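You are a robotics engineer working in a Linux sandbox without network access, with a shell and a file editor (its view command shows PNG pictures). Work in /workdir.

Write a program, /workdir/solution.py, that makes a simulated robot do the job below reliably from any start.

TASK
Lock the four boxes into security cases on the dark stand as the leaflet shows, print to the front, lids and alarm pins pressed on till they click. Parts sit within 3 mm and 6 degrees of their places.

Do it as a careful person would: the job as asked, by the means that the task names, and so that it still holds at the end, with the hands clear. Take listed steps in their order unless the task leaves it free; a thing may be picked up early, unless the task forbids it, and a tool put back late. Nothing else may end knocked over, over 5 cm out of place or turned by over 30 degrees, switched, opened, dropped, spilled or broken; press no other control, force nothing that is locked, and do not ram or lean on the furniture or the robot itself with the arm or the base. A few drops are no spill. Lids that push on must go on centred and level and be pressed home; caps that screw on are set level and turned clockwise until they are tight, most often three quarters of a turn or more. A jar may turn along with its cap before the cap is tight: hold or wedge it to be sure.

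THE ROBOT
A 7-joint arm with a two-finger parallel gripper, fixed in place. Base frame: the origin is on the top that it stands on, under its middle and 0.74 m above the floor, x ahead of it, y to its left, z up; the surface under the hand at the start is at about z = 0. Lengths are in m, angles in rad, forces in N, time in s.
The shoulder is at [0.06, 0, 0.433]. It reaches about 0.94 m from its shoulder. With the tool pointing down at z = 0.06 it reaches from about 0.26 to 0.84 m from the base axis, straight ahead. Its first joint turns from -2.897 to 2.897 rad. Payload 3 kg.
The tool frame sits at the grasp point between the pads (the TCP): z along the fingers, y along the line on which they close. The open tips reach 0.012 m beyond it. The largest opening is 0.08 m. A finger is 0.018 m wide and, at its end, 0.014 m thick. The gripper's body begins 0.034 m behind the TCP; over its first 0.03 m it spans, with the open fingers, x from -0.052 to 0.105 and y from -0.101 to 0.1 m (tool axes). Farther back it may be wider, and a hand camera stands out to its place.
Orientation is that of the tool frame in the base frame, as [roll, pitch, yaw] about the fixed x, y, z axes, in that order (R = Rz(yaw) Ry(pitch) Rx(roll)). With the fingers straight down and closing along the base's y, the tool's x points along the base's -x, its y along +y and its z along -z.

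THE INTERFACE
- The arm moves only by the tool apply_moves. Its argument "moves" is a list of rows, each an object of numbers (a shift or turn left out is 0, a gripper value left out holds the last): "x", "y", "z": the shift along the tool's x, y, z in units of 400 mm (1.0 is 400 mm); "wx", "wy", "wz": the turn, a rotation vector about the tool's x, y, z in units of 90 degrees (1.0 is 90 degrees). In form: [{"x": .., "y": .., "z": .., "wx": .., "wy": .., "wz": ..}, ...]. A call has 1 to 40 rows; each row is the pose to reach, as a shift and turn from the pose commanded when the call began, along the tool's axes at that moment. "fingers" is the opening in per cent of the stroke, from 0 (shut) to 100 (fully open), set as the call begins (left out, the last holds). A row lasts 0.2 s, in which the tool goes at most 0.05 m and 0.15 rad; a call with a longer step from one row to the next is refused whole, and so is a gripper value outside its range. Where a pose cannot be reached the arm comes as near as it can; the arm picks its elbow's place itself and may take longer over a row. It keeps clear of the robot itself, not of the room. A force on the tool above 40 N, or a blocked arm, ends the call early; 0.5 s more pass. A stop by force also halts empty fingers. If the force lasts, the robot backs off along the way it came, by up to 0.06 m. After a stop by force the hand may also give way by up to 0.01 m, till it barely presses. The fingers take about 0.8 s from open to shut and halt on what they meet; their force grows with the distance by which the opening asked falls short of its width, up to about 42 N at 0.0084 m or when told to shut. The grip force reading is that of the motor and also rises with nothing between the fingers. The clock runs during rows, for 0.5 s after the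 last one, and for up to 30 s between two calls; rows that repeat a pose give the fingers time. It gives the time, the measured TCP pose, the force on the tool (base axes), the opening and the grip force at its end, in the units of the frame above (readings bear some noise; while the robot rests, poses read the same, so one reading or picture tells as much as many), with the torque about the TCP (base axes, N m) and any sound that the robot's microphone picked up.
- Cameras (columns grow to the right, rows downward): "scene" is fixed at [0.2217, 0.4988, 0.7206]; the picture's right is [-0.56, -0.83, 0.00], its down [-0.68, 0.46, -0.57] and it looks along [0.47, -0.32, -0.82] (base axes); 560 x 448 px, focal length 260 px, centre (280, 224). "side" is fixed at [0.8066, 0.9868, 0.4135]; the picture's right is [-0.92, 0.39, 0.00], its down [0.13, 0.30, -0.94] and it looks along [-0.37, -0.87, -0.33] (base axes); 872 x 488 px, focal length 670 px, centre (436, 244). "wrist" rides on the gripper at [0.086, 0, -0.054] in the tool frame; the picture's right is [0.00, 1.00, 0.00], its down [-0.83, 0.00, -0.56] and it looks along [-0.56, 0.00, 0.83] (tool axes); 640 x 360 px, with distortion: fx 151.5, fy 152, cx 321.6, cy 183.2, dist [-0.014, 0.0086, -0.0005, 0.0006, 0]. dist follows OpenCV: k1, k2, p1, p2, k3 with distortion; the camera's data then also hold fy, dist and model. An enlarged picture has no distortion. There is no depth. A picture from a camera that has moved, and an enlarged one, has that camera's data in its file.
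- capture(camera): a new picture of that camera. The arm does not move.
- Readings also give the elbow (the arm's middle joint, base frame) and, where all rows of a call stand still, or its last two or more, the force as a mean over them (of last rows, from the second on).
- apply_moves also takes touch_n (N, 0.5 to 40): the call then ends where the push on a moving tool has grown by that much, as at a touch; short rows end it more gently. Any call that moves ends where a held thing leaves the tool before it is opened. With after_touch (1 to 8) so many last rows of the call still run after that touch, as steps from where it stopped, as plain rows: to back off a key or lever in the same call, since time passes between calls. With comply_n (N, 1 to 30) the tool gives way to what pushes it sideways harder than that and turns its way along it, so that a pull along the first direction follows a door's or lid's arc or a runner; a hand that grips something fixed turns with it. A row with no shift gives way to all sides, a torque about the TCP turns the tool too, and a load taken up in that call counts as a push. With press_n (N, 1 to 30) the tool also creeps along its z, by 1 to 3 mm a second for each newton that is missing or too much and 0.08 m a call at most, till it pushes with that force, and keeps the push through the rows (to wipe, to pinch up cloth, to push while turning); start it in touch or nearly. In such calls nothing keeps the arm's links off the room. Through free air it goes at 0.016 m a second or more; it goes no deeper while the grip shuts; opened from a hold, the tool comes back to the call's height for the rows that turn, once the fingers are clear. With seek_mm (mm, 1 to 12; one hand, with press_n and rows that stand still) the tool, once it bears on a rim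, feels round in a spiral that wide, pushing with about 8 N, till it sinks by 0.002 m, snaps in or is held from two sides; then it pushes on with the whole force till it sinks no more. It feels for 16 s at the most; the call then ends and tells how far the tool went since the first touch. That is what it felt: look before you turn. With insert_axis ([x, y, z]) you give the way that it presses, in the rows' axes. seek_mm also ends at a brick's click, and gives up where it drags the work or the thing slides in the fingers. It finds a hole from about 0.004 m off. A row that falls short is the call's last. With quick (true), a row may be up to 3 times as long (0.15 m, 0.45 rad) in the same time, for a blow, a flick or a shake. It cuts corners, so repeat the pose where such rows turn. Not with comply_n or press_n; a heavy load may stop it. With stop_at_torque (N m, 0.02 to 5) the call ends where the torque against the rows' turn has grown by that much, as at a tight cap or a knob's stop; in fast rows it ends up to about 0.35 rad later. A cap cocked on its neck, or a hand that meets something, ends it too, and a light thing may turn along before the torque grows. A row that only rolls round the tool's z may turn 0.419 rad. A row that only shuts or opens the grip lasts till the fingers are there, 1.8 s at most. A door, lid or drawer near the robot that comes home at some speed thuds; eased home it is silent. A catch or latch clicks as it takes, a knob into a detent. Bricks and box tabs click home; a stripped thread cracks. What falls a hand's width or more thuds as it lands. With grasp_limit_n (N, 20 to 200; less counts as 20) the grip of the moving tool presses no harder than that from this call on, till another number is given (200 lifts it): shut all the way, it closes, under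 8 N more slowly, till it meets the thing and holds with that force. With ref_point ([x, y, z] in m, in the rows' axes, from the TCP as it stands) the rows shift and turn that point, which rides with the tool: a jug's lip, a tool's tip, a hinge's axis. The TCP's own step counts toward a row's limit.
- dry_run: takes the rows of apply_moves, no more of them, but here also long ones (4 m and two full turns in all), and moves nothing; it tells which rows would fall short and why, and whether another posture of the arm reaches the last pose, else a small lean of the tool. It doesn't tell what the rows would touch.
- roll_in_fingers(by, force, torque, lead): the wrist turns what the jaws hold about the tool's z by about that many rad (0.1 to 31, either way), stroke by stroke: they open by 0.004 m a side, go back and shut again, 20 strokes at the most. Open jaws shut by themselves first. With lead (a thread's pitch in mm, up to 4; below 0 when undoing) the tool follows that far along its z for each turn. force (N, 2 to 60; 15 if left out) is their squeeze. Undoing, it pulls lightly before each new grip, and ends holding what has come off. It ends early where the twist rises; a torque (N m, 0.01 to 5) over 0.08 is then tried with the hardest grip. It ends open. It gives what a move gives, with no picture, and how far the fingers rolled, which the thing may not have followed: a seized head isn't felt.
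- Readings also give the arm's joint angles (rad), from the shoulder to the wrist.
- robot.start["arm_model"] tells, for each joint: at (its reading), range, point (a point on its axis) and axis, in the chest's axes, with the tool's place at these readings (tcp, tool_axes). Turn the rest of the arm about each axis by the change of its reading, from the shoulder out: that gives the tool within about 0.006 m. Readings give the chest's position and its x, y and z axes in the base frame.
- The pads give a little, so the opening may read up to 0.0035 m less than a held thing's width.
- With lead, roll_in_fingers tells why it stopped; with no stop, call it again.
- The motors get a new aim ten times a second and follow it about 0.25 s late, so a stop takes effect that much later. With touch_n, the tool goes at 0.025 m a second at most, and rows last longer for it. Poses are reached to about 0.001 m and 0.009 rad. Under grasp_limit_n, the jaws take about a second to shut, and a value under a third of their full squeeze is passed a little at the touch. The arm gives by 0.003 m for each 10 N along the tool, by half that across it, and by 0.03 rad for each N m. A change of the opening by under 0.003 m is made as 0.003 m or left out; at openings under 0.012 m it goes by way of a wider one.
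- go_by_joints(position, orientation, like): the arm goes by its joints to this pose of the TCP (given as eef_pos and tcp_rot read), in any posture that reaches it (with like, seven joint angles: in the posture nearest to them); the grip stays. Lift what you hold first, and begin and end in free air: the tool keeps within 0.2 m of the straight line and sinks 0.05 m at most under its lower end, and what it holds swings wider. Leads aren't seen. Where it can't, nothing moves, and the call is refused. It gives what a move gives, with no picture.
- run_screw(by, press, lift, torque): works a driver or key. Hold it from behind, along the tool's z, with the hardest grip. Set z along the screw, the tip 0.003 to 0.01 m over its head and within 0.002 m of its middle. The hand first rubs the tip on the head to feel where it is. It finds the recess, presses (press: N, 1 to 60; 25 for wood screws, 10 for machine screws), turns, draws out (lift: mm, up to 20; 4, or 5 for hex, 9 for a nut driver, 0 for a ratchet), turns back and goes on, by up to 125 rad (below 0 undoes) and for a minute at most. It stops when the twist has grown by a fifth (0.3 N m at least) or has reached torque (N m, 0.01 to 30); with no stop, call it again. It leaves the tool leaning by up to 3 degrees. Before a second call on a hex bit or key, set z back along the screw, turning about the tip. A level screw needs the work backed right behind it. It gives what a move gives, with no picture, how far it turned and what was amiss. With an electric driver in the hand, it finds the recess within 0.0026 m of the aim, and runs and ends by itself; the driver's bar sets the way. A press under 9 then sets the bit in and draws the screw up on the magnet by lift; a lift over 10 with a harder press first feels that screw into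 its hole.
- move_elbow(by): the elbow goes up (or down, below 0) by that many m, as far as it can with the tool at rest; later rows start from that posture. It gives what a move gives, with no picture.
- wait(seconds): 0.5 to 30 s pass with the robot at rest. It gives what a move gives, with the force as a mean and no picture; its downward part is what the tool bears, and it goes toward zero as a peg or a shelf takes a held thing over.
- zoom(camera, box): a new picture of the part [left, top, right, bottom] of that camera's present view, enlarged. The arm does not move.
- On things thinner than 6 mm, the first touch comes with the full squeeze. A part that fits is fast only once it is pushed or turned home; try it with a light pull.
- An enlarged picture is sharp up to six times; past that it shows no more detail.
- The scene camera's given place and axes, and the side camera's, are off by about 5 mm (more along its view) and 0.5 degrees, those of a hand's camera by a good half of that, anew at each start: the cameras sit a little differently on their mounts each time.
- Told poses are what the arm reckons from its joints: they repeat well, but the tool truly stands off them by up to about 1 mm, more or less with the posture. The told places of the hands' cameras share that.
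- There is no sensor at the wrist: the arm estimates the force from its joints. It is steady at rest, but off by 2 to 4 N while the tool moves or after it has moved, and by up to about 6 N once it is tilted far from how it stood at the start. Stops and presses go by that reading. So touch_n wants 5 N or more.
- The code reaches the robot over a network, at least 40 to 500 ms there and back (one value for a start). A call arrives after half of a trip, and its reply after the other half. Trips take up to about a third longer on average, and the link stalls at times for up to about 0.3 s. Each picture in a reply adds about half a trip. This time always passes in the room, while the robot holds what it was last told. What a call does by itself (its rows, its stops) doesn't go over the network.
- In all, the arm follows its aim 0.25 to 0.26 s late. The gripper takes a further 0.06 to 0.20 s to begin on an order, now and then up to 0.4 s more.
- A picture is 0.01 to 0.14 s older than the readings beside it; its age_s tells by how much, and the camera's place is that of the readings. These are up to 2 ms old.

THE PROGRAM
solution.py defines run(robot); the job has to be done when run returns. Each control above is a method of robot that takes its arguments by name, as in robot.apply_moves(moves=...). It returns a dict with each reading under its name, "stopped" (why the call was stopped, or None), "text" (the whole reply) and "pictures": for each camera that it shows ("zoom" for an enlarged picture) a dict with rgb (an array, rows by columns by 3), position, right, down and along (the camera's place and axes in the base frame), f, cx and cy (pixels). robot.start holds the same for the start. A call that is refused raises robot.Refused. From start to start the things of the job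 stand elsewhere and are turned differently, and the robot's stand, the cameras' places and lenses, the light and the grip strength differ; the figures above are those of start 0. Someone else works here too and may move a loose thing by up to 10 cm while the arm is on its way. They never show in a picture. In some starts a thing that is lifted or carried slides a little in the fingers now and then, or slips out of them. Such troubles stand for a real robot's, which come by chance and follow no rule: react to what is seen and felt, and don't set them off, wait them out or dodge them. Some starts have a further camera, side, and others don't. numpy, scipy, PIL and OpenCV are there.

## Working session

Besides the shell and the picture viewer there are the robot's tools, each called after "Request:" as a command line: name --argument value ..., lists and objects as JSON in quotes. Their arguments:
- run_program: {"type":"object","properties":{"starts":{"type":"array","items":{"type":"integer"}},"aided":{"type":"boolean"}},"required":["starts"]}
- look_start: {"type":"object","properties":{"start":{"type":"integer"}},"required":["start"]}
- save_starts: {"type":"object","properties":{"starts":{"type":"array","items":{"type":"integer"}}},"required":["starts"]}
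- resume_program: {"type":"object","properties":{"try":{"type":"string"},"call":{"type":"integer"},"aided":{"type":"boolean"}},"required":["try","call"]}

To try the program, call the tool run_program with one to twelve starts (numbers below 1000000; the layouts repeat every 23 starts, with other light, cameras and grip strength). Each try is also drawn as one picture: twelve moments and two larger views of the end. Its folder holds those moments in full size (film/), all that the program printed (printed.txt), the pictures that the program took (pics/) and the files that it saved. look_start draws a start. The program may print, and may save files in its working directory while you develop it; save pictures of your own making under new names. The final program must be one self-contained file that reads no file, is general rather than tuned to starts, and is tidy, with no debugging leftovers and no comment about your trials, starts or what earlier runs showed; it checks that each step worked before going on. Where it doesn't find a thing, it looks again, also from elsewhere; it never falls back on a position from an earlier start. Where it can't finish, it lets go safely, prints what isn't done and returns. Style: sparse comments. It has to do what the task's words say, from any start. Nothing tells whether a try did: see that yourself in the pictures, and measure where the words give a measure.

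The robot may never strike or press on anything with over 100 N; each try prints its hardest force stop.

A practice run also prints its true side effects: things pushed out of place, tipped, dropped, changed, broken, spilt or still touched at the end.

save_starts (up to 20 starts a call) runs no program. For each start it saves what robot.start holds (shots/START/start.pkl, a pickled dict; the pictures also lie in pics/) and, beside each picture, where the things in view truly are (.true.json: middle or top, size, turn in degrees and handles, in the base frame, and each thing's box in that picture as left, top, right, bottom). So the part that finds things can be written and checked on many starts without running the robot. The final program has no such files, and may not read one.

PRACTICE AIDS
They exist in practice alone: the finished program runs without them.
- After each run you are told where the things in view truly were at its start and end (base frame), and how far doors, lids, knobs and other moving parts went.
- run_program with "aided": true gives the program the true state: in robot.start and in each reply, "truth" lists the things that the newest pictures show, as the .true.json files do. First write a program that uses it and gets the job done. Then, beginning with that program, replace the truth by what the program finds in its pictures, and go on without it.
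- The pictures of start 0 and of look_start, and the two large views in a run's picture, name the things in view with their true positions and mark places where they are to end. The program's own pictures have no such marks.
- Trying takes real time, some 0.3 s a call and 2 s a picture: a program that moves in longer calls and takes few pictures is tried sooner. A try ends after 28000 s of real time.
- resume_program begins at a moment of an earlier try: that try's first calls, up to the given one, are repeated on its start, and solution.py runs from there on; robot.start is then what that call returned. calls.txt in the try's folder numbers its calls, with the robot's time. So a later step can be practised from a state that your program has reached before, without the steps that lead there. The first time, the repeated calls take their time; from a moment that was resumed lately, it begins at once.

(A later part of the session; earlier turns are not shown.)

```bash
cd /workdir && cat src/p1*.py src/p2*.py src/p3*.py src/p4*.py
```

```text
"""Locks the four boxes into security cases: cases, boxes, lids, pins, in the leaflet's order.

Things are found by fitting their edges in the pictures. In each thing's own frame x points to
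the right as seen from the front, y to the back and z up. Lengths are in m.
"""
import contextlib
import itertools

import cv2
import numpy as np
from scipy.spatial.transform import Rotation

X, Y, Z = np.eye(3)


class Trouble(Exception):
    """A step that did not work."""


class NoWay(Trouble):
    """A place that the arm cannot get to."""


# ---------------------------------------------------------------- geometry

def frame(shift=(0, 0, 0), turn=(0, 0, 0)):
    shift, turn = np.broadcast_arrays(np.asarray(shift, float), np.asarray(turn, float))
    T = np.zeros(shift.shape[:-1] + (4, 4))
    T[..., :3, :3] = Rotation.from_rotvec(turn.reshape(-1, 3).copy()).as_matrix().reshape(T[..., :3, :3].shape)
    T[..., :3, 3], T[..., 3, 3] = shift, 1
    return T


def axes(x, y, z, origin):
    T = np.zeros(np.shape(x)[:-1] + (4, 4))
    T[..., :3, :] = np.stack(np.broadcast_arrays(x, y, z, origin), -1)
    T[..., 3, 3] = 1
    return T


def inv(T):
    return np.linalg.inv(T)


def place(T, points):
    return points @ np.swapaxes(T[..., :3, :3], -1, -2) + (T[:3, 3] if T.ndim == 2 else T[..., None, :3, 3])


def raised(T, height):
    return frame(np.multiply.outer(height, Z)) @ T


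def turn_of(T):
    return Rotation.from_matrix(T[:3, :3]).as_rotvec()


def yaw_of(T):
    return np.arctan2(T[1, 0] - T[0, 1], T[0, 0] + T[1, 1])


def apart(A, B):
    """Distance and angle between two poses."""
    return np.linalg.norm(A[:3, 3] - B[:3, 3]), np.linalg.norm(turn_of(inv(A) @ B))


def dot(a, b):
    return (a * b).sum(-1)


def unit(v):
    return v / np.maximum(np.linalg.norm(v, axis=-1, keepdims=True), 1e-12)


class Blocks:
    """Oriented boxes, each a centre frame and half sizes."""

    def __init__(self, T, half):
        self.T, self.half = T, half

    @staticmethod
    def of(*bounds):
        b = np.reshape(bounds, (-1, 3, 2)).astype(float)
        return Blocks(frame(b.mean(2)), (b[..., 1] - b[..., 0]) / 2)

    @staticmethod
    def join(many):
        many = [Blocks.of(), *many]
        return Blocks(np.concatenate([b.T for b in many]), np.concatenate([b.half for b in many]))

    def at(self, T):
        return Blocks(T[..., None, :, :] @ self.T, self.half)

    def corners(self):
        return place(self.T, self.half[:, None] * np.array(list(itertools.product((-1, 1), repeat=3)))).reshape(-1, 3)

    def near(self, points, reach):
        keep = self.distances(points.reshape(-1, 3)).min(0) < reach
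        return Blocks(self.T[keep], self.half[keep])

    def distances(self, points):
        """Signed distance of each point (..., 3) from each box."""
        local = np.einsum('...ni,...nij->...nj', points[..., None, :] - self.T[..., :3, 3], self.T[..., :3, :3])
        out = np.abs(local) - self.half
        return np.linalg.norm(np.maximum(out, 0), axis=-1) + np.minimum(out.max(-1), 0)

    def gap(self, other):
        """Least gap between these boxes (in any number of poses) and the others, by separating axes."""
        M = inv(self.T)[..., None, :, :] @ other.T
        R, t = M[..., :3, :3], M[..., :3, 3, None]
        Q, a, b = np.abs(R), self.half[..., None, :, None], other.half[:, None, :]
        p, q = [1, 2, 0], [2, 0, 1]
        own = (np.abs(t) - a)[..., 0] - (Q * b).sum(-1)
        theirs = np.abs((R * t).sum(-2)) - (Q * a).sum(-2) - other.half
        crossed = (np.abs(t[..., q, :] * R[..., p, :] - t[..., p, :] * R[..., q, :])
                   - a[..., p, :] * Q[..., q, :] - a[..., q, :] * Q[..., p, :]
                   - b[..., p] * Q[..., q] - b[..., q] * Q[..., p])
        crossed = np.where(Q < .99, crossed / np.sqrt(np.maximum(1 - Q ** 2, .01)), -1)
        gaps = np.maximum(np.maximum(own, theirs).max(-1), crossed.max((-1, -2)))
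        return gaps.min((-1, -2), initial=1)

    def hide(self, eye, points, slack=.0003):
        """Which points lie behind a box as seen from the eye."""
        back = inv(self.T)
        start = place(back, eye[None])
        way = place(back, points) - start
        way[np.abs(way) < 1e-9] = 1e-9
        half = self.half[:, None] - slack
        t0, t1 = (-half - start) / way, (half - start) / way
        enter, leave = np.minimum(t0, t1).max(-1), np.maximum(t0, t1).min(-1)
        return ((enter < leave) & (enter < 1) & (leave > 0)).any(0)


# ---------------------------------------------------------------- the things

WALL, FLOOR, TAB, TAB_HALF, HOLE_OUT, CAP, PLUG = .003, .004, .022, .01, .011, .014, .007
STAND_TOP, POCKET_FLOOR = .026, .008
HEAD, HEAD_RADIUS, SHANK, SHANK_RADIUS = .0155, .0094, .0315, .0022
HALVES = {'tall': (.025, .02, .102), 'wide': (.041, .017, .07)}
ROWS, COLUMNS = {'wide': -.04, 'tall': .04}, (-.07, .055)


def ring(x0, x1, y0, y1, z):
    corners = [(x0, y0, z), (x1, y0, z), (x1, y1, z), (x0, y1, z)]
    return list(zip(corners, corners[1:] + corners[:1]))


def uprights(x0, x1, y0, y1, z0, z1):
    return [((x, y, z0), (x, y, z1)) for x in (x0, x1) for y in (y0, y1)]


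def cuboid(*b):
    return ring(*b[:5]) + ring(*b[:4], b[5]) + uprights(*b)


def circle(x, z, radius, n=16):
    a = np.linspace(0, 2 * np.pi, n + 1)
    points = np.c_[x + radius * np.cos(a) / np.cos(np.pi / n), radius * np.sin(a) / np.cos(np.pi / n), z + 0 * a]
    return list(zip(points, points[1:]))


class Kind:
    """A shape: edges that show, solids that hide, and a hull to keep clear of.

    Parts also have zones to grip (bounds, closing axes, depths of the fingertips), rests (directions that
    may point up when they are set down, best first), and some have rounds (cylinders whose outlines show),
    a hue (degrees, least saturation), or pale patches of print.
    """

    def __init__(self, name, edges, solids, hull=None, zones=(), rests=(), rounds=(), hue=None, patches=None):
        self.name, self.zones, self.rests, self.rounds, self.hue, self.patches = name, zones, rests, rounds, hue, patches
        self.edges = np.reshape(edges, (-1, 2, 3)).astype(float)
        self.tops = self.edges[self.edges[..., 2].min(1) > self.edges[..., 2].max(initial=0) - (.0035 if rounds else .002)]
        self.solids = solids if isinstance(solids, Blocks) else Blocks.of(*solids)
        self.hull = Blocks.of(*hull) if hull else self.solids

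    @staticmethod
    def group(members):
        """One shape made of (kind, pose) pairs."""
        whole = Kind(members[0][0].name, np.concatenate([place(T, kind.edges) for kind, T in members]),
                     Blocks.join([kind.solids.at(T) for kind, T in members]))
        whole.tops = np.concatenate([place(T, kind.tops) for kind, T in members])
        return whole


def case_kind(size):
    a, b, h = HALVES[size]
    block, body = (a, a + TAB, -TAB_HALF, TAB_HALF, h - TAB, h - .0002), (-a, a, -b, b, 0, h)
    bar, u, v = .0033, a + .0003, b + .0003
    rim = [(-u, u, -v, bar - v), (-u, u, v - bar, v), (-u, bar - u, -v, v), (u - bar, u, -v, v)]
    posts = [(x, x + bar, y, y + bar, 0, h - WALL) for x in (-u, u - bar) for y in (-v, v - bar)]
    edges = cuboid(*block) + circle(a + HOLE_OUT, h, .0046) + [e for p in posts for e in uprights(*p)]
    for z in (h, h - WALL):
        edges += ring(-u, u, -v, v, z) + ring(bar - u, u - bar, bar - v, v - bar, z)
    dips = (.016, .012, .0095)
    zones = [(body, (0, 1, 2), dips), ((-a,) + block[1:], (0,), dips)]
    return Kind(size + ' case', edges, [block] + posts + [r + (h - WALL, h) for r in rim], [body, block], zones, (Z, X, Y, -Y))


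def box_kind(size):
    a, b, h = np.array(HALVES[size]) - (.0045, .0045, .013)
    u, v = a - .0003, b - (.0005 if size == 'wide' else .0002)
    body, seen = (-a, a, -b, b, 0, h), (-u, u, -v, v, .0003, h - .0003)
    hue, *lines = {'tall': ((268, .15), (.012, .06, .0665), (.0165, .0495, .0565), (.01, .0165, .0215)),
                   'wide': ((212, .3), (.0295, .0395, .047), (.0185, .0275, .0355), (.017, .0085, .016))}[size]
    patches = Blocks.of(*[(-w, w, -b - .002, .002 - b, z0, z1) for w, z0, z1 in lines], (-.016, .016, b - .002, b + .002, .007, .025))
    return Kind(size + ' box', cuboid(*seen), [seen], [body], [(body, (0, 1, 2), (.012, .0095))], (Z, X, -X, Y, -Y), hue=hue, patches=patches)


def lid_kind(size):
    a, b, _ = HALVES[size]
    cap, tab = (-a, a, -b, b, 0, CAP), (a, a + TAB, -TAB_HALF, TAB_HALF, 0, CAP)
    seen = (.0005 - a, a - .0005, .0005 - b, b - .0005, .0004, CAP - .0004)
    plug = (WALL - a, a - WALL, WALL - b, b - WALL, -PLUG, 0)
    edges = cuboid(*seen) + cuboid(*tab) + cuboid(*plug) + circle(a + HOLE_OUT, CAP, .0048) + circle(a + HOLE_OUT, 0, .003)
    zones = [(cap, (1,), (.012,)), (tab, (1,), (.012,)), ((-a,) + tab[1:], (0,), (.012,)), (plug[:5] + (CAP,), (2,), (.012,))]
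    return Kind(size + ' lid', edges, [seen, tab, plug], [cap, tab, plug], zones, (Z, X))


def drum(radius, z0, z1):
    a, b = radius * np.cos(np.pi / 16), radius * np.sin(np.pi / 16) + .0003
    return [Blocks.of((-a, a, -b, b, z0, z1)).at(frame(turn=k * np.pi / 8 * Z)) for k in range(8)]


def pin_kind():
    r, s, shoulder, flat = HEAD_RADIUS, SHANK_RADIUS, HEAD - .0032, .0061
    head, shank = (-r, r, -r, r, 0, HEAD), (-s, s, -s, s, -SHANK, 0)
    edges = circle(0, HEAD, flat) + circle(0, shoulder, r, 32) + circle(0, 0, r, 32)
    zones = [(head, (1,), (.0135, .016)), (head, (2,), (.0062,)), (shank[:5] + (-.002,), (1,), (.008, .004))]
    return Kind('pin', edges, Blocks.join(drum(r, 0, shoulder) + drum(flat, 0, HEAD)), [head, shank], zones, (Z, X),
                [(r, 0, shoulder), (s, .002 - SHANK, 0)], hue=(0, .3))


def pocketed(slab, pockets):
    """The solids of a slab with rows of pockets (x0, x1, y0, y1, floor) in it."""
    x0, x1, y0, y1, _, top = slab
    solids, done = [(*slab[:5], pockets[0][4])], y0
    for row in sorted({p[2:4] for p in pockets}):
        cuts = [x0, *sorted(x for p in pockets if p[2:4] == row for x in p[:2]), x1]
        solids += [(x0, x1, done, row[0], 0, top)] + [(*cuts[k:k + 2], row[0] - .001, row[1] + .001, 0, top) for k in range(0, len(cuts), 2)]
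        done = row[1]
    return solids + [(x0, x1, done, y1, 0, top)]


def stand_kind():
    slab = (-.13, .13, -.075, .075, 0, STAND_TOP)
    edges, pockets = cuboid(*slab)[4:], []
    for (size, y), x in itertools.product(ROWS.items(), COLUMNS):
        a, b = HALVES[size][0] + .00275, HALVES[size][1] + .00275
        pockets.append((x - a, x + a, y - b, y + b, POCKET_FLOOR))
        edges += ring(*pockets[-1][:4], STAND_TOP) + ring(x - a + .002, x + a - .002, y - b + .002, y + b - .002, STAND_TOP - .003)
    return Kind('stand', edges, pocketed(slab, pockets), [slab])


def tray_kind(name, slabs, parts):
    pockets = []
    for part, (x, y, _) in parts[:4]:
        a, b = part.hull.half[0, :2] + (-.0015 if part in LIDS.values() else .0025)
        pockets.append((x - a, x + a, y - b, y + b, .004))
    edges = [e for s in slabs for e in ring(*s[:4], s[5])] + [e for p in pockets for e in ring(*p[:4], slabs[0][5])]
    tray = Kind(name, edges, pocketed(slabs[0], pockets) + slabs[1:], slabs)
    tray.tops, tray.parts = tray.edges[:4 * len(slabs)], parts
    return tray


def leaflet_kind():
    lean = frame(turn=1.075 * X)
    board = Blocks.of((-.21, .21, 0, .3, -.004, 0)).at(lean)
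    leaflet = Kind('leaflet', place(lean, np.array(ring(-.21, .21, 0, .3, 0))), board)
    leaflet.tops = leaflet.edges
    return leaflet


CASES, BOXES, LIDS = ({size: make(size) for size in HALVES} for make in (case_kind, box_kind, lid_kind))
PIN, STAND, LEAFLET = pin_kind(), stand_kind(), leaflet_kind()
TRAYS = [
    tray_kind('box tray', [(-.106, .106, -.082, .068, 0, .016), (-.106, .106, -.128, -.082, 0, .037)],
              [(BOXES[s], (x, y, .004)) for s, y in ROWS.items() for x in (-.05, .05)]
              + [(PIN, (x, -.105, .037)) for x in (-.075, -.025, .025, .075)]),
    tray_kind('case tray', [(-.119, .119, -.07, .07, 0, .016)],
              [(CASES[s], (x, y, .004)) for s, y in ROWS.items() for x in (-.0735, .0515)]),
    tray_kind('lid tray', [(-.12, .12, -.065, .065, 0, .012)],
              [(LIDS[s], (x, y, .012)) for s, y in ROWS.items() for x in (-.0735, .0515)]),
]


class Thing:
    """Something on the table, with its pose and the thing that it sits in."""

    def __init__(self, kind, T, seat=None):
        self.kind, self.T, self.seat = kind, T, seat
        self.fitted = self.lost = self.stray = False
        self.troubles, self.bad_grips = 0, []

    def within(self, other):
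        return self is other or (self.seat is not None and self.seat.within(other))

    def middle(self):
        return place(self.T, self.kind.hull.T[0, :3, 3])

    def root(self):
        return self if self.seat is None else self.seat.root()


# ---------------------------------------------------------------- the arm's shape

SHOULDER = np.array([.06, 0, .433])
UPPER, KNEE, FORE, WRIST, REACH = .316, .0825, .384, .088, .207
LIMITS = np.array([[-2.862, 2.862], [-1.727, 1.727], [-2.862, 2.862], [.55, 3.036],
                   [-2.862, 2.862], [-.575, 3.124], [-3.647, 2.076]])
TIP, PAD_BACK, PAD_HALF, STROKE = .012, -.0045, .009, .08
CAMERA = frame((.092, 0, -.064), -.597 * Y)
STALK = frame((.056, 0, -.081), -.42 * Y)
HAND = Blocks.join([
    Blocks.of((-.019, .019, -.103, .103, -.06, -.034), (-.023, .023, -.103, .106, -.125, -.06),
              (-.032, .032, -.045, .045, -.11, -.075), (-.053, -.03, -.017, .017, -.081, -.043),
              (-.04, .04, -.09, .045, -.14, -.108)),
    Blocks.of((-.013, .013, -.013, .013, -.013, .013)).at(CAMERA),
    Blocks.of((-.035, .035, -.005, .005, -.005, .005)).at(STALK)])
HAND_FRONT = Blocks(HAND.T[:2], HAND.half[:2])
TABLE = Blocks.of((-2, 2, -2, 2, -.1, 0))
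MOUNT = Blocks.of((-.2, .14, -.125, .22, 0, .1), (-.09, .125, -.095, .095, .1, .115), (-.19, -.11, .13, .21, 0, 1.2))
# The arm keeps a little farther from its own plate and trunk than their true size.
PLATE = Blocks(MOUNT.T, MOUNT.half + .01)
CEILING = Blocks.of((-2, 2, -2, 2, .86, 1))
WALLS = Blocks.of((-2, 2, 0, .5, 0, 1), (-2, 2, -.15, .5, .66, 1))
TRUNK = np.array([[.06, 0, z, r] for z, r in ((.12, .084), (.16, .081), (.2, .076), (.24, .072), (.28, .07),
                                              (.32, .07), (.36, .066), (.4, .06))] + [[0, 0, .13, .1]])


def fingers(width):
    """The two fingers at the given openings, in the tool frame."""
    part = Blocks.of((-PAD_HALF, PAD_HALF, 0, .0145, PAD_BACK, TIP), (-.0105, .0105, .008, .021, -.018, PAD_BACK),
                     (-.0105, .0105, .012, .027, -.034, -.018))
    side = frame(np.multiply.outer(width, Y / 2))[..., None, :, :] @ part.T
    return Blocks(np.concatenate([side, frame(turn=np.pi * Z) @ side], -3), np.tile(part.half, (2, 1)))


def forward(q):
    """Tool pose, balls round the outer links and balls round the shoulder, for joint angles (..., 7)."""
    c, s = np.cos(q)[..., None], np.sin(q)[..., None]
    c, s = np.moveaxis(c, -2, 0), np.moveaxis(s, -2, 0)
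    a2 = c[0] * Y - s[0] * X
    a3 = s[1] * (c[0] * X + s[0] * Y) + c[1] * Z
    a4 = c[2] * a2 + s[2] * np.cross(a3, a2)
    ahead = np.cross(a4, a3)
    a5 = c[3] * a3 + s[3] * ahead
    a6 = c[4] * a4 + s[4] * np.cross(a5, a4)
    across = np.cross(a6, a5)
    z, out = c[5] * a5 + s[5] * across, s[5] * a5 - c[5] * across
    x = -c[6] * out - s[6] * np.cross(z, out)
    elbow = SHOULDER + UPPER * a3 + KNEE * ahead
    wrist = elbow + FORE * a5 - KNEE * np.cross(a4, a5)
    flange = wrist + WRIST * out

    def balls(*items):
        return np.stack([np.concatenate([p, np.full(p.shape[:-1] + (1,), r)], -1) for p, r in items], -2)

    outer = balls((wrist, .05), (wrist + .075 * a6, .05), (wrist - .08 * a5 + .085 * a6, .044),
                  (wrist - .15 * a5 + .07 * a6, .035), (wrist - .23 * a5, .058), (wrist + .045 * out, .05),
                  (flange - .045 * z, .045), (flange, .046), (flange + .055 * z, .046),
                  (elbow + .05 * a4, .06), (elbow - .05 * a4, .06), (SHOULDER + .19 * a3, .06))
    inner = balls((SHOULDER + .065 * a2, .06), (SHOULDER - .065 * a2, .06), (SHOULDER - .04 * a2 - .06 * Z, .06),
                  (SHOULDER + .04 * a2 + .06 * a3, .06))
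    return axes(x, np.cross(z, x), z, flange + REACH * z), outer, inner


def postures(T, step=.16):
    """Joint angles (..., n, 7) along all self-motions that give the tool poses T; NaN where there are none."""
    last, bend, flip = (g.ravel() for g in np.meshgrid(np.arange(LIMITS[6, 0] + .1, LIMITS[6, 1], step), (1, -1), (1, -1)))
    x, y, z, tcp = (T[..., None, :3, k] for k in range(4))
    out = np.sin(last)[:, None] * y - np.cos(last)[:, None] * x
    span = tcp - REACH * z - WRIST * out - SHOULDER
    k0, k1 = UPPER * FORE - KNEE ** 2, KNEE * (UPPER + FORE)
    with np.errstate(invalid='ignore'):
        q4 = np.arctan2(k1, k0) + np.arccos((dot(span, span) - UPPER ** 2 - FORE ** 2 - 2 * KNEE ** 2) / 2 / np.hypot(k0, k1))
        c4, s4 = np.cos(q4)[..., None], np.sin(q4)[..., None]
        along, aside = FORE + UPPER * c4 + KNEE * s4, KNEE * c4 - UPPER * s4 - KNEE
        q6 = np.arctan2(dot(span, out), dot(span, z)) + bend * np.arccos(along[..., 0] / np.hypot(dot(span, out), dot(span, z)))
        q6 = (q6 + 2) % (2 * np.pi) - 2
        a5 = np.cos(q6)[..., None] * z + np.sin(q6)[..., None] * out
        side = (span - along * a5) / aside
        a3, a4, a6 = c4 * a5 - s4 * side, np.cross(a5, side), np.cross(out, z)
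        q1, q2 = np.arctan2(flip * a3[..., 1], flip * a3[..., 0]), flip * np.arccos(a3[..., 2])
    a2 = np.cos(q1)[..., None] * Y - np.sin(q1)[..., None] * X
    q3 = np.arctan2(dot(np.cross(a2, a4), a3), dot(a2, a4))
    q5 = np.arctan2(dot(np.cross(a4, a6), a5), dot(a4, a6))
    return np.stack([q1, q2, q3, q4, q5, q6, last + 0 * q1], -1)


def track(T, q):
    """The posture for the tool pose T that the arm comes to from q with the least motion, or None."""
    for _ in range(25):
        poses = forward(q + 1e-5 * np.eye(8, 7, -1))[0]
        errors = np.c_[(T - poses)[:, :3, 3], .3 * Rotation.from_matrix((T @ inv(poses))[:, :3, :3]).as_rotvec()]
        if np.linalg.norm(errors[0]) < 1e-4:
            return q
        J = (errors[0] - errors[1:]).T / 1e-5
        give = J * (np.minimum(q - LIMITS[:, 0], LIMITS[:, 1] - q) / .1).clip(.02, 1)
        q = (q + give.T @ np.linalg.solve(J @ give.T + 1e-4 * np.eye(6), errors[0])).clip(*LIMITS.T)
    return None


def arm_gaps(q, room):
    """Gap between the arm's links and the room, and between hand or forearm and the robot's own trunk."""
    T, outer, inner = forward(q)
    to_room = (room.distances(outer[..., :3]) - outer[..., 3:]).min((-1, -2), initial=1)
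    trunk = np.concatenate([np.broadcast_to(TRUNK, q.shape[:-1] + TRUNK.shape), inner], -2)
    fore = outer[..., :9, None, :]
    links = np.linalg.norm(fore[..., :3] - trunk[..., None, :, :3], axis=-1) - fore[..., 3] - trunk[..., None, :, 3]
    hand = Blocks.join([HAND, fingers(.03)]).distances(place(inv(T), trunk[..., :3])) - trunk[..., 3:]
    return to_room, np.minimum(links.min((-1, -2)), hand.min((-1, -2)))


def squeeze(gap, least, ample):
    """Cost of a tight gap: 0 when ample, 1 at the least that is allowed, infinite below."""
    return np.where(gap >= least, (np.maximum(ample - gap, 0) / (ample - least)) ** 2, np.inf)


def best_posture(T, room):
    """For runs of tool poses (n, m, 4, 4): the cost and the joint angles of the easiest posture along each."""
    q = postures(T)
    slack = np.nan_to_num(np.minimum(q - LIMITS[:, 0], LIMITS[:, 1] - q), nan=-1)
    cost = 1.5 * squeeze(slack, .03, np.array([.4, .3, .4, .2, .5, .35, .4])).sum(-1)
    cost += np.nan_to_num(q ** 2) @ [.01, 0, .1, 0, .1, 0, 0]
    cost = cost.max(1) + .15 * (swing := np.nan_to_num(np.ptp(q, axis=1)).max(-1)) ** 2 + 2 * swing ** 4
    rank = np.argsort(cost, 1)[:, :14]
    cost, q = np.take_along_axis(cost, rank, 1), np.take_along_axis(np.swapaxes(q, 1, 2), rank[..., None, None], 1)
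    fine = np.isfinite(cost)
    to_room, to_self = arm_gaps(q[fine], room)
    cost[fine] += (squeeze(to_room, .01, .04) + squeeze(to_self, .012, .04)).max(1)
    pick, rows = cost.argmin(1), np.arange(len(cost))
    return cost[rows, pick], q[rows, pick]


# ---------------------------------------------------------------- choosing a grip

def face_grips(kind, bounds, closing, dips, face):
    """Tool poses, widths and costs for fingers that reach over one face of a zone."""
    low, high = np.reshape(bounds, (3, 2)).T
    size, across, topmost = high - low, np.cross(closing, face), face[2] > .5
    room = max(np.abs(across) @ size / 2 - PAD_HALF, 0)
    offsets = np.linspace(-room, room, 2 * int(room / (.008 if topmost else .016) + .6) + 1) if room > .004 else [0]
    tilts = np.radians(np.arange(-56, 57, 7) if topmost else np.arange(-54, 55, 9))
    middle, width = (low + high) / 2 + face * size / 2, closing @ size
    for side, tilt, offset, dip in itertools.product((1, -1), tilts, offsets, dips):
        z, y = np.sin(tilt) * across - np.cos(tilt) * face, side * closing
        tcp = middle + offset * across + (TIP * np.cos(tilt) + PAD_HALF * abs(np.sin(tilt)) - dip) * face
        x = np.cross(y, z)
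        cost = ((dips[0] - dip) * 60 + max(width - .06, 0) * 40 + .3 * (not topmost)
                + (.15 * (1 - x[0]) if kind is not PIN else 1. * (dips[0] < .01)))
        yield axes(x, y, z, tcp), width, cost


class Grips:
    """Ways to set the hand on a part: tool poses in the part's frame, with width, opening and cost."""

    def __init__(self, kind, found, play):
        self.kind = kind
        self.T, self.width, self.cost = (np.array(column) for column in zip(*found))
        self.opening = np.minimum(self.width + play, STROKE)

    @staticmethod
    def holding(kind):
        faces = (Z, X, -Z) if kind is PIN else (Z, X, Y, -X, -Y, -Z)
        found = [grip for bounds, closings, dips in kind.zones for k in closings for face in faces
                 if not face[k] and bounds[2 * k + 1] - bounds[2 * k] < STROKE - .006
                 for grip in face_grips(kind, bounds, np.eye(3)[k], dips, face)]
        T, width, _ = (np.array(column) for column in zip(*found))
        own = np.minimum(fingers(width + .002).at(T).gap(kind.hull) + .004, HAND.at(T).gap(kind.hull))
        return Grips(kind, itertools.compress(found, own > .004), .012)

    @staticmethod
    def pressing(kind):
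        """Shut fingertips on the middle of the part's top."""
        top, found = 2 * kind.hull.half[0, 2] * Z, []
        for yaw, tilt in itertools.product(np.arange(24) * np.pi / 12, np.radians(np.arange(-42, 43, 7))):
            T = frame(turn=yaw * Z) @ frame(turn=(np.pi + tilt) * Y)
            T[:3, 3] = top - place(T, np.array([PAD_HALF * np.sign(round(-T[2, 0], 3)), 0, TIP]))
            found.append((T, 0, 0))
        return Grips(kind, found, 0)

    def rate(self, T, rise, room, most, handicap=0, count=3000):
        """For each grip that costs under the most: its cost on the part at T, the tool's pose and the posture."""
        spins = 1 if self.kind is not PIN else 18 if most < 1.5 and T[2, 2] > .99 else 40
        tools = (T @ frame(turn=np.outer(np.arange(spins), 2 * np.pi / spins * Z)))[None] @ self.T[:, None]
        tilt = np.arccos(np.clip(-tools[..., 2, 2], -1, 1))
        lever = np.cross(tools[..., :3, 3] - place(T, self.kind.hull.T[0, :3, 3]), tools[..., :3, 1])[..., 2]
        cost = (tilt ** 2 + (lever / .05) ** 2 + 3 * np.maximum(-tools[..., 2, 0] - .3, 0)) / 2 + squeeze(1.15 - tilt, 0, .15)
        prior, q = (self.cost + handicap)[:, None] + cost, np.zeros(cost.shape + (7,))

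        def cheapest(n):
            cost[(cost + prior >= most) | (cost + prior > np.sort(cost + prior, None)[:n][-1])] = np.inf
            return np.isfinite(cost)

        if (tried := cheapest(4 * count)).any():
            cost[tried] += hand_cost(tools[tried], self.opening[tried.nonzero()[0]], room)
        if (tried := cheapest(count)).any():
            extra, run = best_posture(raised(tools[tried][:, None], np.array([0, rise])), room)
            overhung = np.isinf(hand_cost(raised(tools[tried], .025), self.opening[tried.nonzero()[0]], room))
            cost[tried], q[tried] = np.where(overhung, np.inf, cost[tried] + extra), run[:, 0]
        best = np.arange(len(cost)), cost.argmin(1)
        return cost[best], tools[best], q[best]


def hand_cost(T, opening, room):
    """Cost of the hand's nearness to the room, for tool poses T."""
    body = HAND.at(T).gap(room.near(T[..., :3, 3], .19))
    tips = fingers(opening + 0 * body).at(T).gap(room.near(T[..., :3, 3], .08))
    return squeeze(body, .003, .012) + .3 * squeeze(tips, .0008, .0015)
```

```bash
cd /workdir && cat src/p5*.py src/p6*.py
```

```text
# ---------------------------------------------------------------- fitting edges in pictures

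class View:
    """An enlarged, hence undistorted, picture, with the pose of its camera and where the hand was."""

    def __init__(self, picture, correction=np.eye(4), hand=Blocks.of()):
        u, _, v = np.linalg.svd(np.c_[picture['right'], picture['down'], picture['along']])
        self.T = axes(*(u @ v).T, picture['position']) @ correction
        self.rgb, self.f, self.hand = picture['rgb'], picture['f'], hand
        self.centre = np.array([picture['cx'], picture['cy']]) - .5
        self.image = cv2.GaussianBlur(np.sqrt(self.rgb.astype(np.float32) + 12), (0, 0), .9)
        self.field, self.noise = edge_field(self.image)

    def pixels(self, local):
        return self.centre + self.f * local[..., :2] / np.maximum(local[..., 2:], 1e-3)

    def project(self, T, points):
        return self.pixels(place(inv(self.T) @ T, points))

    def holds(self, uv, margin=4):
        return ((uv > margin) & (uv < np.array(self.rgb.shape[1::-1]) - 1 - margin)).all(-1)

    def edges_near(self, uv, along, reach):
        """The likeliest edge across each point: its offset in pixels, and a weight."""
        normal, steps = along @ [[0, 1], [-1, 0]], np.arange(-reach - 1, reach + 1.01, .5)
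        line = uv[:, None] + steps[:, None] * normal[:, None]
        profile = np.mean([read(self.image, line + k * along[:, None], cv2.INTER_CUBIC) for k in (-3, -1.5, 0, 1.5, 3)], 0)
        slope = np.linalg.norm(profile[:, 2:] - profile[:, :-2], axis=2) / self.noise
        before, at, after, steps = slope[:, :-2], slope[:, 1:-1], slope[:, 2:], steps[2:-2]
        merit = ((at >= after) & (at > before)) * at / (at + 4) * np.exp(-(steps / reach) ** 2)
        k = np.arange(len(uv)), merit.argmax(1)
        between = (before[k] - after[k]) / np.minimum(before[k] - 2 * at[k] + after[k], -1e-6) / 4
        return steps[k[1]] + between.clip(-.5, .5), normal, (merit[k] > 0) * at[k] ** 2 / (at[k] ** 2 + 9)


def read(image, uv, how=cv2.INTER_LINEAR):
    table = uv.reshape(len(uv), -1, 2).astype(np.float32)
    return cv2.remap(image, table, None, how, borderMode=cv2.BORDER_REPLICATE).reshape(uv.shape[:-1] + (-1,))


def edge_field(image):
    """Edge directions as vectors at the doubled angle, of a length up to 1, and the level of the grain."""
    gy, gx = np.gradient(image, axis=(0, 1))
    tensor = cv2.GaussianBlur(np.dstack([dot(gx, gx) - dot(gy, gy), 2 * dot(gx, gy), dot(gx, gx) + dot(gy, gy)]), (0, 0), .7)
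    noise = max(np.sqrt(np.quantile(tensor[..., 2], .35)), .012)
    return tensor[..., :2] / (tensor[..., 2:] + 9 * noise ** 2), noise


def doubled(along):
    return np.stack([along[..., 1] ** 2 - along[..., 0] ** 2, -2 * along[..., 0] * along[..., 1]], -1)


def dots(edges, step):
    """Points along edges, and the edges' directions there."""
    run = edges[:, 1] - edges[:, 0]
    counts = np.maximum(np.linalg.norm(run, axis=1) // step, 1).astype(int)
    which = np.repeat(np.arange(len(edges)), counts)
    return edges[which, 0] + run[which] * np.concatenate([(np.arange(n) + .5) / n for n in counts])[:, None], unit(run[which])


def outline(kind, eye):
    side = unit(np.cross(Z, eye))
    limbs = [[z * Z + r * s * side for z in ends] for r, *ends in kind.rounds for s in (1, -1)]
    return np.concatenate([kind.edges, np.reshape(limbs, (-1, 2, 3))])


class Sighting:
    """The edge points of a thing that a view should show."""

    def __init__(self, view, kind, T, hiders):
        eye = place(inv(T), view.T[:3, 3])
        self.step = max(.001, 4 * np.linalg.norm(eye) / view.f)
        points, ways = dots(outline(kind, eye), self.step)
        facing = ~kind.solids.hide(eye, points)
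        seen = facing & view.holds(view.project(T, points)) & ~hiders.hide(view.T[:3, 3], place(T, points))
        self.view, self.points, self.ways = view, points[seen], ways[seen]
        self.share = seen.sum() / facing.sum() if seen.sum() >= 12 else 0

    def trace(self, T):
        uv = self.view.project(T, self.points)
        return uv, unit(self.view.project(T, self.points + 1e-4 * self.ways) - uv)

    def merit(self, T):
        """The length of edge that bears the pose out, less that which does not."""
        return (self.score(T) - .25) * len(self.points) * self.step

    def score(self, T):
        """How well the picture's edges lie along the thing's: near 0 by chance, 1 at best."""
        if not self.share:
            return 0
        uv, along = self.trace(T)
        return dot(read(self.view.field, uv), doubled(along)).mean()


def adjust(sightings, poses, sigma, x, reaches=(3, 2, 1.5)):
    """Refines the parameters x, where poses(x) gives a pose for each sighting and sigma their prior spread."""
    for reach in reaches:
        rows = []
        nudged = [poses(x + dx) for dx in 1e-5 * np.eye(len(x))]
        for k, (s, T) in enumerate(zip(sightings, poses(x))):
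            uv, along = s.trace(T)
            offset, normal, weight = s.view.edges_near(uv, along, reach)
            moved = s.view.project(np.array([n[k] for n in nudged]), s.points)
            rows.append((dot(moved - uv, normal).T / 1e-5, offset, weight))
        J, offset, weight = map(np.concatenate, zip(*rows))
        step = np.zeros(len(x))
        for _ in range(6):
            w = weight / (1 + ((J @ step - offset) / (.3 * reach)) ** 2) / 2
            step = np.linalg.solve(J.T @ (J * w[:, None]) + np.diag(sigma ** -2), J.T @ (w * offset) - x / sigma ** 2)
        x = x + step
    return x


def locate(view, kind, T, spread, hiders, pivot=None):
    """Best pose of a thing near T, its score and its merit; spread bounds the shifts and turns in the pivot's axes."""
    pivot, spread = T if pivot is None else pivot, np.array(spread)
    rest = inv(pivot) @ T

    def pose(x):
        return pivot @ frame(x[..., :3], x[..., 3:]) @ rest

    first = Sighting(view, kind, T, hiders)
    if not first.share:
        return T, 0, 0
    thin = slice(None, None, len(first.points) // 250 + 1)
    points, (uv, along) = first.points[thin], (a[thin] for a in first.trace(T))
    travel = np.linalg.norm(view.project(pose(np.diag(spread)), points) - uv, axis=-1).mean(1)
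    grain = next(g for g in 2.5 * 1.15 ** np.arange(40) if np.prod(2 * (travel // g) + 1) < 5000)
    grid = [np.arange(-n, n + 1) * s / (n + .5) for n, s in zip(travel // grain, spread)]
    grid = np.stack(np.meshgrid(*grid), -1).reshape(-1, 6)
    field = cv2.GaussianBlur(view.field, (0, 0), .35 * grain)
    merit = dot(read(field, view.project(pose(grid), points)), doubled(along)).mean(1)
    found = []
    for _ in range(3):
        x = grid[merit.argmax()]
        merit[np.linalg.norm((grid - x) / spread * travel, axis=1) < 2.2 * grain] = -1
        sighting = Sighting(view, kind, pose(x), hiders)
        if sighting.share:
            x = adjust([sighting], lambda x: [pose(x)], spread / 2, x, (grain, 2, 1.5))
            found.append((pose(x), sighting.score(pose(x)), Sighting(view, kind, pose(x), hiders).merit(pose(x))))
    return max(found, key=lambda f: f[2], default=(T, 0, 0))


def search(view, group, centre, radius, yaws, cell=.004):
    """Likely level poses of a group within the radius of the centre, best first."""
    points, ways = dots(group.tops, 2.5 * cell)
    points, ways = points[np.abs(ways[:, 2]) < .3], ways[np.abs(ways[:, 2]) < .3]
    n, rim = int(radius / cell), int(np.linalg.norm(points[:, :2], axis=1).max() / cell) + 2
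    ticks = np.arange(-n - rim, n + rim + 1) * cell
    ground = np.stack(np.broadcast_arrays(ticks[None] + centre[0], ticks[:, None] + centre[1], 0), -1)
    image = cv2.GaussianBlur(view.image, (0, 0), max(.3 * view.f * cell / np.linalg.norm(view.T[:3, 3] - centre), .3))
    levels, level_of = np.unique(np.round((points[:, 2] + centre[2]) / cell) * cell, return_inverse=True)
    fields = [edge_field(read(image, uv))[0] * view.holds(uv)[..., None]
              for uv in (view.project(np.eye(4), ground + level * Z) for level in levels)]
    found = []
    for yaw in yaws:
        T, total = frame(turn=yaw * Z), 0
        cells = np.round(place(T, points)[:, :2] / cell).astype(int) + rim
        for (i, j), way, level in zip(cells, doubled(place(T, ways)).astype(np.float32), level_of):
            total = total + fields[level][j:j + 2 * n + 1, i:i + 2 * n + 1] @ way
        j, i = np.unravel_index(total.argmax(), total.shape)
        found.append((total[j, i], frame(ground[j + rim, i + rim] + centre[2] * Z, yaw * Z)))
    best = []
    for _, T in sorted(found, key=lambda f: -f[0]):
        if all(apart(T, B)[0] > .015 or apart(T, B)[1] > .3 for B in best):
            best.append(T)
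    return best[:3]


def finger_marks(width):
    """The edges of the pads that the hand camera sees, in the tool frame."""
    near, far, back, tip = .0094, -.0079, PAD_BACK, .0107
    marks = np.array([((near, .0093, -.0035), (near, .0093, .009)), ((near, .01425, -.0035), (near, .01425, .009)),
                      ((near, .001, back), (near, .007, back)), ((far, .001, back), (far, .007, back)),
                      ((.008, .0081, back), (-.008, .0081, back)), ((near, .0098, tip), (near, .0132, tip))]) + width / 2 * Y
    return Kind('fingers', np.concatenate([marks, marks * (1, -1, 1)]), [])


# ---------------------------------------------------------------- finding a part that lies anyhow

CELL, BINS = .004, 12
FLIPS = np.array([np.diag(d) for d in ((1, 1, 1, 1), (-1, -1, 1, 1), (1, -1, -1, 1), (-1, 1, -1, 1))])


def directions(n):
    """Unit vectors in all directions, n to an eighth of a turn."""
    ticks = np.array(list(itertools.product(range(-n, n + 1), repeat=3)))
    return unit(np.tan(ticks[np.abs(ticks).max(1) == n] * np.pi / 4 / n))


def upright(up):
    """The least turn that makes this direction point up."""
    return frame(turn=np.arccos(np.clip(up[2], -1, 1)) * unit(np.cross(up + 1e-9 * X, Z)))


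def silhouette(view, blocks):
    mask = np.zeros(view.rgb.shape[:2], np.uint8)
    for corners in place(inv(view.T), blocks.corners()).reshape(-1, 8, 3):
        if corners[:, 2].min() > .005:
            cv2.fillConvexPoly(mask, cv2.convexHull(view.pixels(corners).astype(np.int32)), 1)
    return mask


class Clues:
    """What a view shows of a kind of part, leaving out what the known things account for."""

    def __init__(self, view, kind, known):
        self.view, self.hiders = view, Blocks.join([view.hand, MOUNT] + [t.kind.solids.at(t.T) for t in known])
        lines = np.zeros(view.rgb.shape[:2], np.uint8)
        for thing in known:
            s = Sighting(view, thing.kind, thing.T, self.hiders)
            for u, along in zip(*s.trace(thing.T)):
                cv2.line(lines, np.rint(u - 3 * along).astype(int), np.rint(u + 3 * along).astype(int), 1, 3)
        self.fresh = 1 - lines.astype(np.float32)
        hue, self.vivid, _ = cv2.split(cv2.cvtColor(cv2.GaussianBlur(view.rgb.astype(np.float32), (0, 0), .8), cv2.COLOR_RGB2HSV))
        if kind.hue is not None:
            twins = silhouette(view, Blocks.join([t.kind.solids.at(t.T) for t in known if t.kind is kind]))
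            self.tint = (np.abs((hue - kind.hue[0] + 180) % 360 - 180) < 24) * ((self.vivid - kind.hue[1]) / .17).clip(0, 1) * (1 - .6 * twins)

    def support(self, kind, T):
        """The length of edge, and of colour, that speaks for a pose less that against it; and the length in view."""
        s = Sighting(self.view, kind, T, self.hiders)
        if not s.share:
            return np.zeros(2)
        uv, along = s.trace(T)
        weight = s.step * (.3 + .7 * read(self.fresh, uv)[:, 0])
        merit = weight @ (dot(read(self.view.field, uv), doubled(along)) - .3)
        if kind.hue is not None:
            core = silhouette(self.view, Blocks(kind.hull.T[:1], kind.hull.half[:1] * .7).at(T))
            merit += weight.sum() * min((self.tint * core).sum() / max(core.sum(), 1) - .45, 0)
        return np.array([merit, weight.sum()])

    def print_match(self, kind, T):
        """How well the pale patches on a box's front and back agree with its print."""
        half, view, total = kind.hull.half[0], self.view, 0
        for side in (1, -1):
            x, z = np.meshgrid(*[np.arange(.003 - h, h - .002, .002) for h in half[::2]])
            points = np.stack([x, side * half[1] + 0 * x, z + half[2]], -1).reshape(-1, 3)
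            facing = side * unit(place(inv(T), view.T[:3, 3]) - points.mean(0))[1]
            points = points[view.holds(view.project(T, points)) & ~self.hiders.hide(view.T[:3, 3], place(T, points))]
            if facing > .15 and len(points) > 40:
                inked, vivid = kind.patches.distances(points).min(1) < 0, read(self.vivid, view.project(T, points))[:, 0]
                if 0 < inked.mean() < 1:
                    total -= facing * len(points) / x.size * np.corrcoef(inked, vivid)[0, 1]
        return total

    def volume(self, cells, ways, tinted):
        """For each way that an edge may run, and last for the colour: how well each cell is borne out."""
        view, eye = self.view, self.view.T[:3, 3]
        local = place(inv(view.T), cells).astype(np.float32)
        uv = view.pixels(local)
        seen = view.holds(uv) & (local[..., 2] > .03)
        seen &= ~self.hiders.near(np.linspace(eye, cells.mean((0, 1, 2)), 8), .25).hide(
            eye, cells[::2, ::2, ::2].reshape(-1, 3), .003).reshape(cells[::2, ::2, ::2].shape[:3]).repeat(2, 0).repeat(2, 1).repeat(2, 2)
        u, v = np.moveaxis(np.where(seen[..., None], uv + .5, 0).astype(int), -1, 0)
        size = 2 * int(.7 * CELL * view.f / np.median(local[..., 2]) + .5) + 1
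        disc, angles = cv2.getStructuringElement(cv2.MORPH_ELLIPSE, (size, size)), np.arange(BINS) * np.pi / BINS
        maps = [cv2.dilate((view.field @ d).clip(0) ** 4 * (.35 + .65 * self.fresh), disc)
                for d in doubled(np.c_[np.cos(angles), np.sin(angles)]).astype(np.float32)]
        found, slope = np.dstack(maps)[v, u], local[..., :2] / local[..., 2:]
        layers = []
        for way in (ways @ view.T[:3, :3]).astype(np.float32):
            angle = np.arctan2(way[1] - slope[..., 1] * way[2], way[0] - slope[..., 0] * way[2])
            layers.append(np.take_along_axis(found, np.rint(angle * BINS / np.pi).astype(int)[..., None] % BINS, -1)[..., 0])
        return np.where(seen, layers + [self.tint[v, u] if tinted else 0 * u], np.float32(.25)).astype(np.float32)


def rough_poses(clues, kind, centre, radius, ceiling):
    """Poses of a part, its foot under the ceiling and its middle within the radius, that the views bear out best."""
    corners, ways = kind.hull.corners(), directions(2)[:49]
    middle = (corners.min(0) + corners.max(0)) / 2
    rim = int(np.linalg.norm(corners - middle, axis=1).max() / CELL) + 2
    n, levels = 2 * (int(radius / CELL) + rim), int(ceiling / CELL) + 1
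    k = np.meshgrid(np.arange(levels + 2 * rim + levels % 2), np.arange(n) - n // 2, np.arange(n) - n // 2, indexing='ij')
    cells = np.stack(k[::-1], -1) * CELL + centre * (1, 1, 0)
    volume = sum(c.volume(cells, ways, kind.hue is not None) for c in clues) / len(clues)
    volume = ((volume - .4) * 100).astype(np.int16).reshape(len(ways) + 1, -1)
    inner = np.minimum(*(np.minimum(a, -a) for a in k[1:]))[:levels].ravel() > rim - n // 2
    first, last = np.flatnonzero(inner)[[0, -1]]
    barred, found = np.where(inner, 0, -9999).astype(np.int16)[first:last], []
    body = place(kind.hull.T[0], kind.hull.half[0] * .5 * directions(1)[np.abs(directions(1)).min(1) > .5] * 3 ** .5).repeat(2, 0)
    ups = directions(4)
    for up in ups[(ups[:, :2].min(1) >= 0) & (ups[:, 1] * (kind is PIN) == 0) | (kind.hue is None)]:
        eye = middle + .3 * up + 1e-6 * X
        points, along = (np.concatenate(a) for a in zip(*[dots(e[None], .002) for e in outline(kind, eye)]))
        keep = np.flatnonzero(~kind.solids.hide(eye, points) & (np.abs(along @ up) < .9))
        keep = keep[np.unique(np.c_[points[keep] // .007, np.abs(along[keep]).argmax(1)], axis=0, return_index=True)[1]]
        points, along = np.concatenate([points[keep], body[:99 * (kind.hue is not None)]]), along[keep]
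        for yaw in np.arange(36) * np.pi / 18:
            T = frame(turn=yaw * Z) @ upright(up)
            T[:3, 3] = np.r_[-place(T, middle)[:2], -place(T, corners)[:, 2].min()]
            offsets = np.rint(place(T, points) / CELL).astype(int) @ (1, n, n * n)
            layers = np.r_[np.abs(along @ T[:3, :3].T @ ways.T).argmax(1), [-1] * (len(points) - len(along))].astype(int)
            total = barred.copy()
            for layer, offset in zip(layers, offsets):
                total += volume[layer, first + offset:last + offset]
            found.append((total.max() / len(points) ** .5, frame(cells.reshape(-1, 3)[first + total.argmax()]) @ T))
    return [T for _, T in sorted(found, key=lambda f: -f[0])]


def refine(clues, kind, T):
    """The pose near T that fits all views best."""
    centre, sigma = kind.hull.T[0], np.array([.004] * 3 + [.1, .1, .001 if kind is PIN else .1])
    wide = max(6, np.mean([.006 * c.view.f / apart(c.view.T, T @ centre)[0] for c in clues]))
    for reach in ((wide, .65 * wide), (.45 * wide, 2, 1.5)):
        sightings = [s for c in clues if (s := Sighting(c.view, kind, T, c.hiders)).share]
        if sightings:
            def poses(x):
                return [T @ centre @ frame(x[:3], x[3:]) @ inv(centre)] * len(sightings)

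            T = poses(adjust(sightings, poses, sigma, np.zeros(6), reach))[0]
    return T


def hunt(clues, kind, solids, centre, radius, ceiling, guesses):
    """The likeliest pose of a part that rests on the solids, and its score from 0 to 1."""
    def judged(T):
        T = refine(clues, kind, T)
        merit, length = sum(c.support(kind, T) for c in clues)
        gap = kind.hull.at(T).gap(solids)
        return merit * np.interp(gap, (-.011, -.004, .003, .009), (0, 1, 1, .6)), T, .3 + merit / max(length, .04 * len(clues))

    starts, middle = [], kind.hull.T[0]
    for T in rough_poses(clues, kind, centre, radius, ceiling)[:600]:
        gaps = [apart(T @ middle, S @ middle) for S in starts]
        if len(starts) < 30 and all(d > .007 or a > .3 for d, a in gaps) and sum(d < .025 for d, _ in gaps) < 10:
            starts.append(T)
    found = sorted(map(judged, starts + guesses), key=lambda f: -f[0])
    changes = np.concatenate([FLIPS[1:], frame(np.r_[np.eye(3), -np.eye(3)] * .0035), frame(turn=np.r_[np.eye(3), -np.eye(3)] * .15)])
    for _ in range(2):
        found = sorted(found + [judged(T) for T in found[0][1] @ middle @ changes @ inv(middle)], key=lambda f: -f[0])
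    return found[0][1:]


def right_way_up(clues, kind, T):
    """Of the poses in which a box has the same outline, the one that its print shows; and whether that is plain."""
    middle = kind.hull.T[0]
    poses = T @ middle @ FLIPS @ inv(middle)
    matches = np.array([sum(c.print_match(kind, P) for c in clues) for P in poses])
    second, best = np.sort(matches)[-2:]
    return poses[matches.argmax()], best > max(1.6 * second, second + .3, .4)
```

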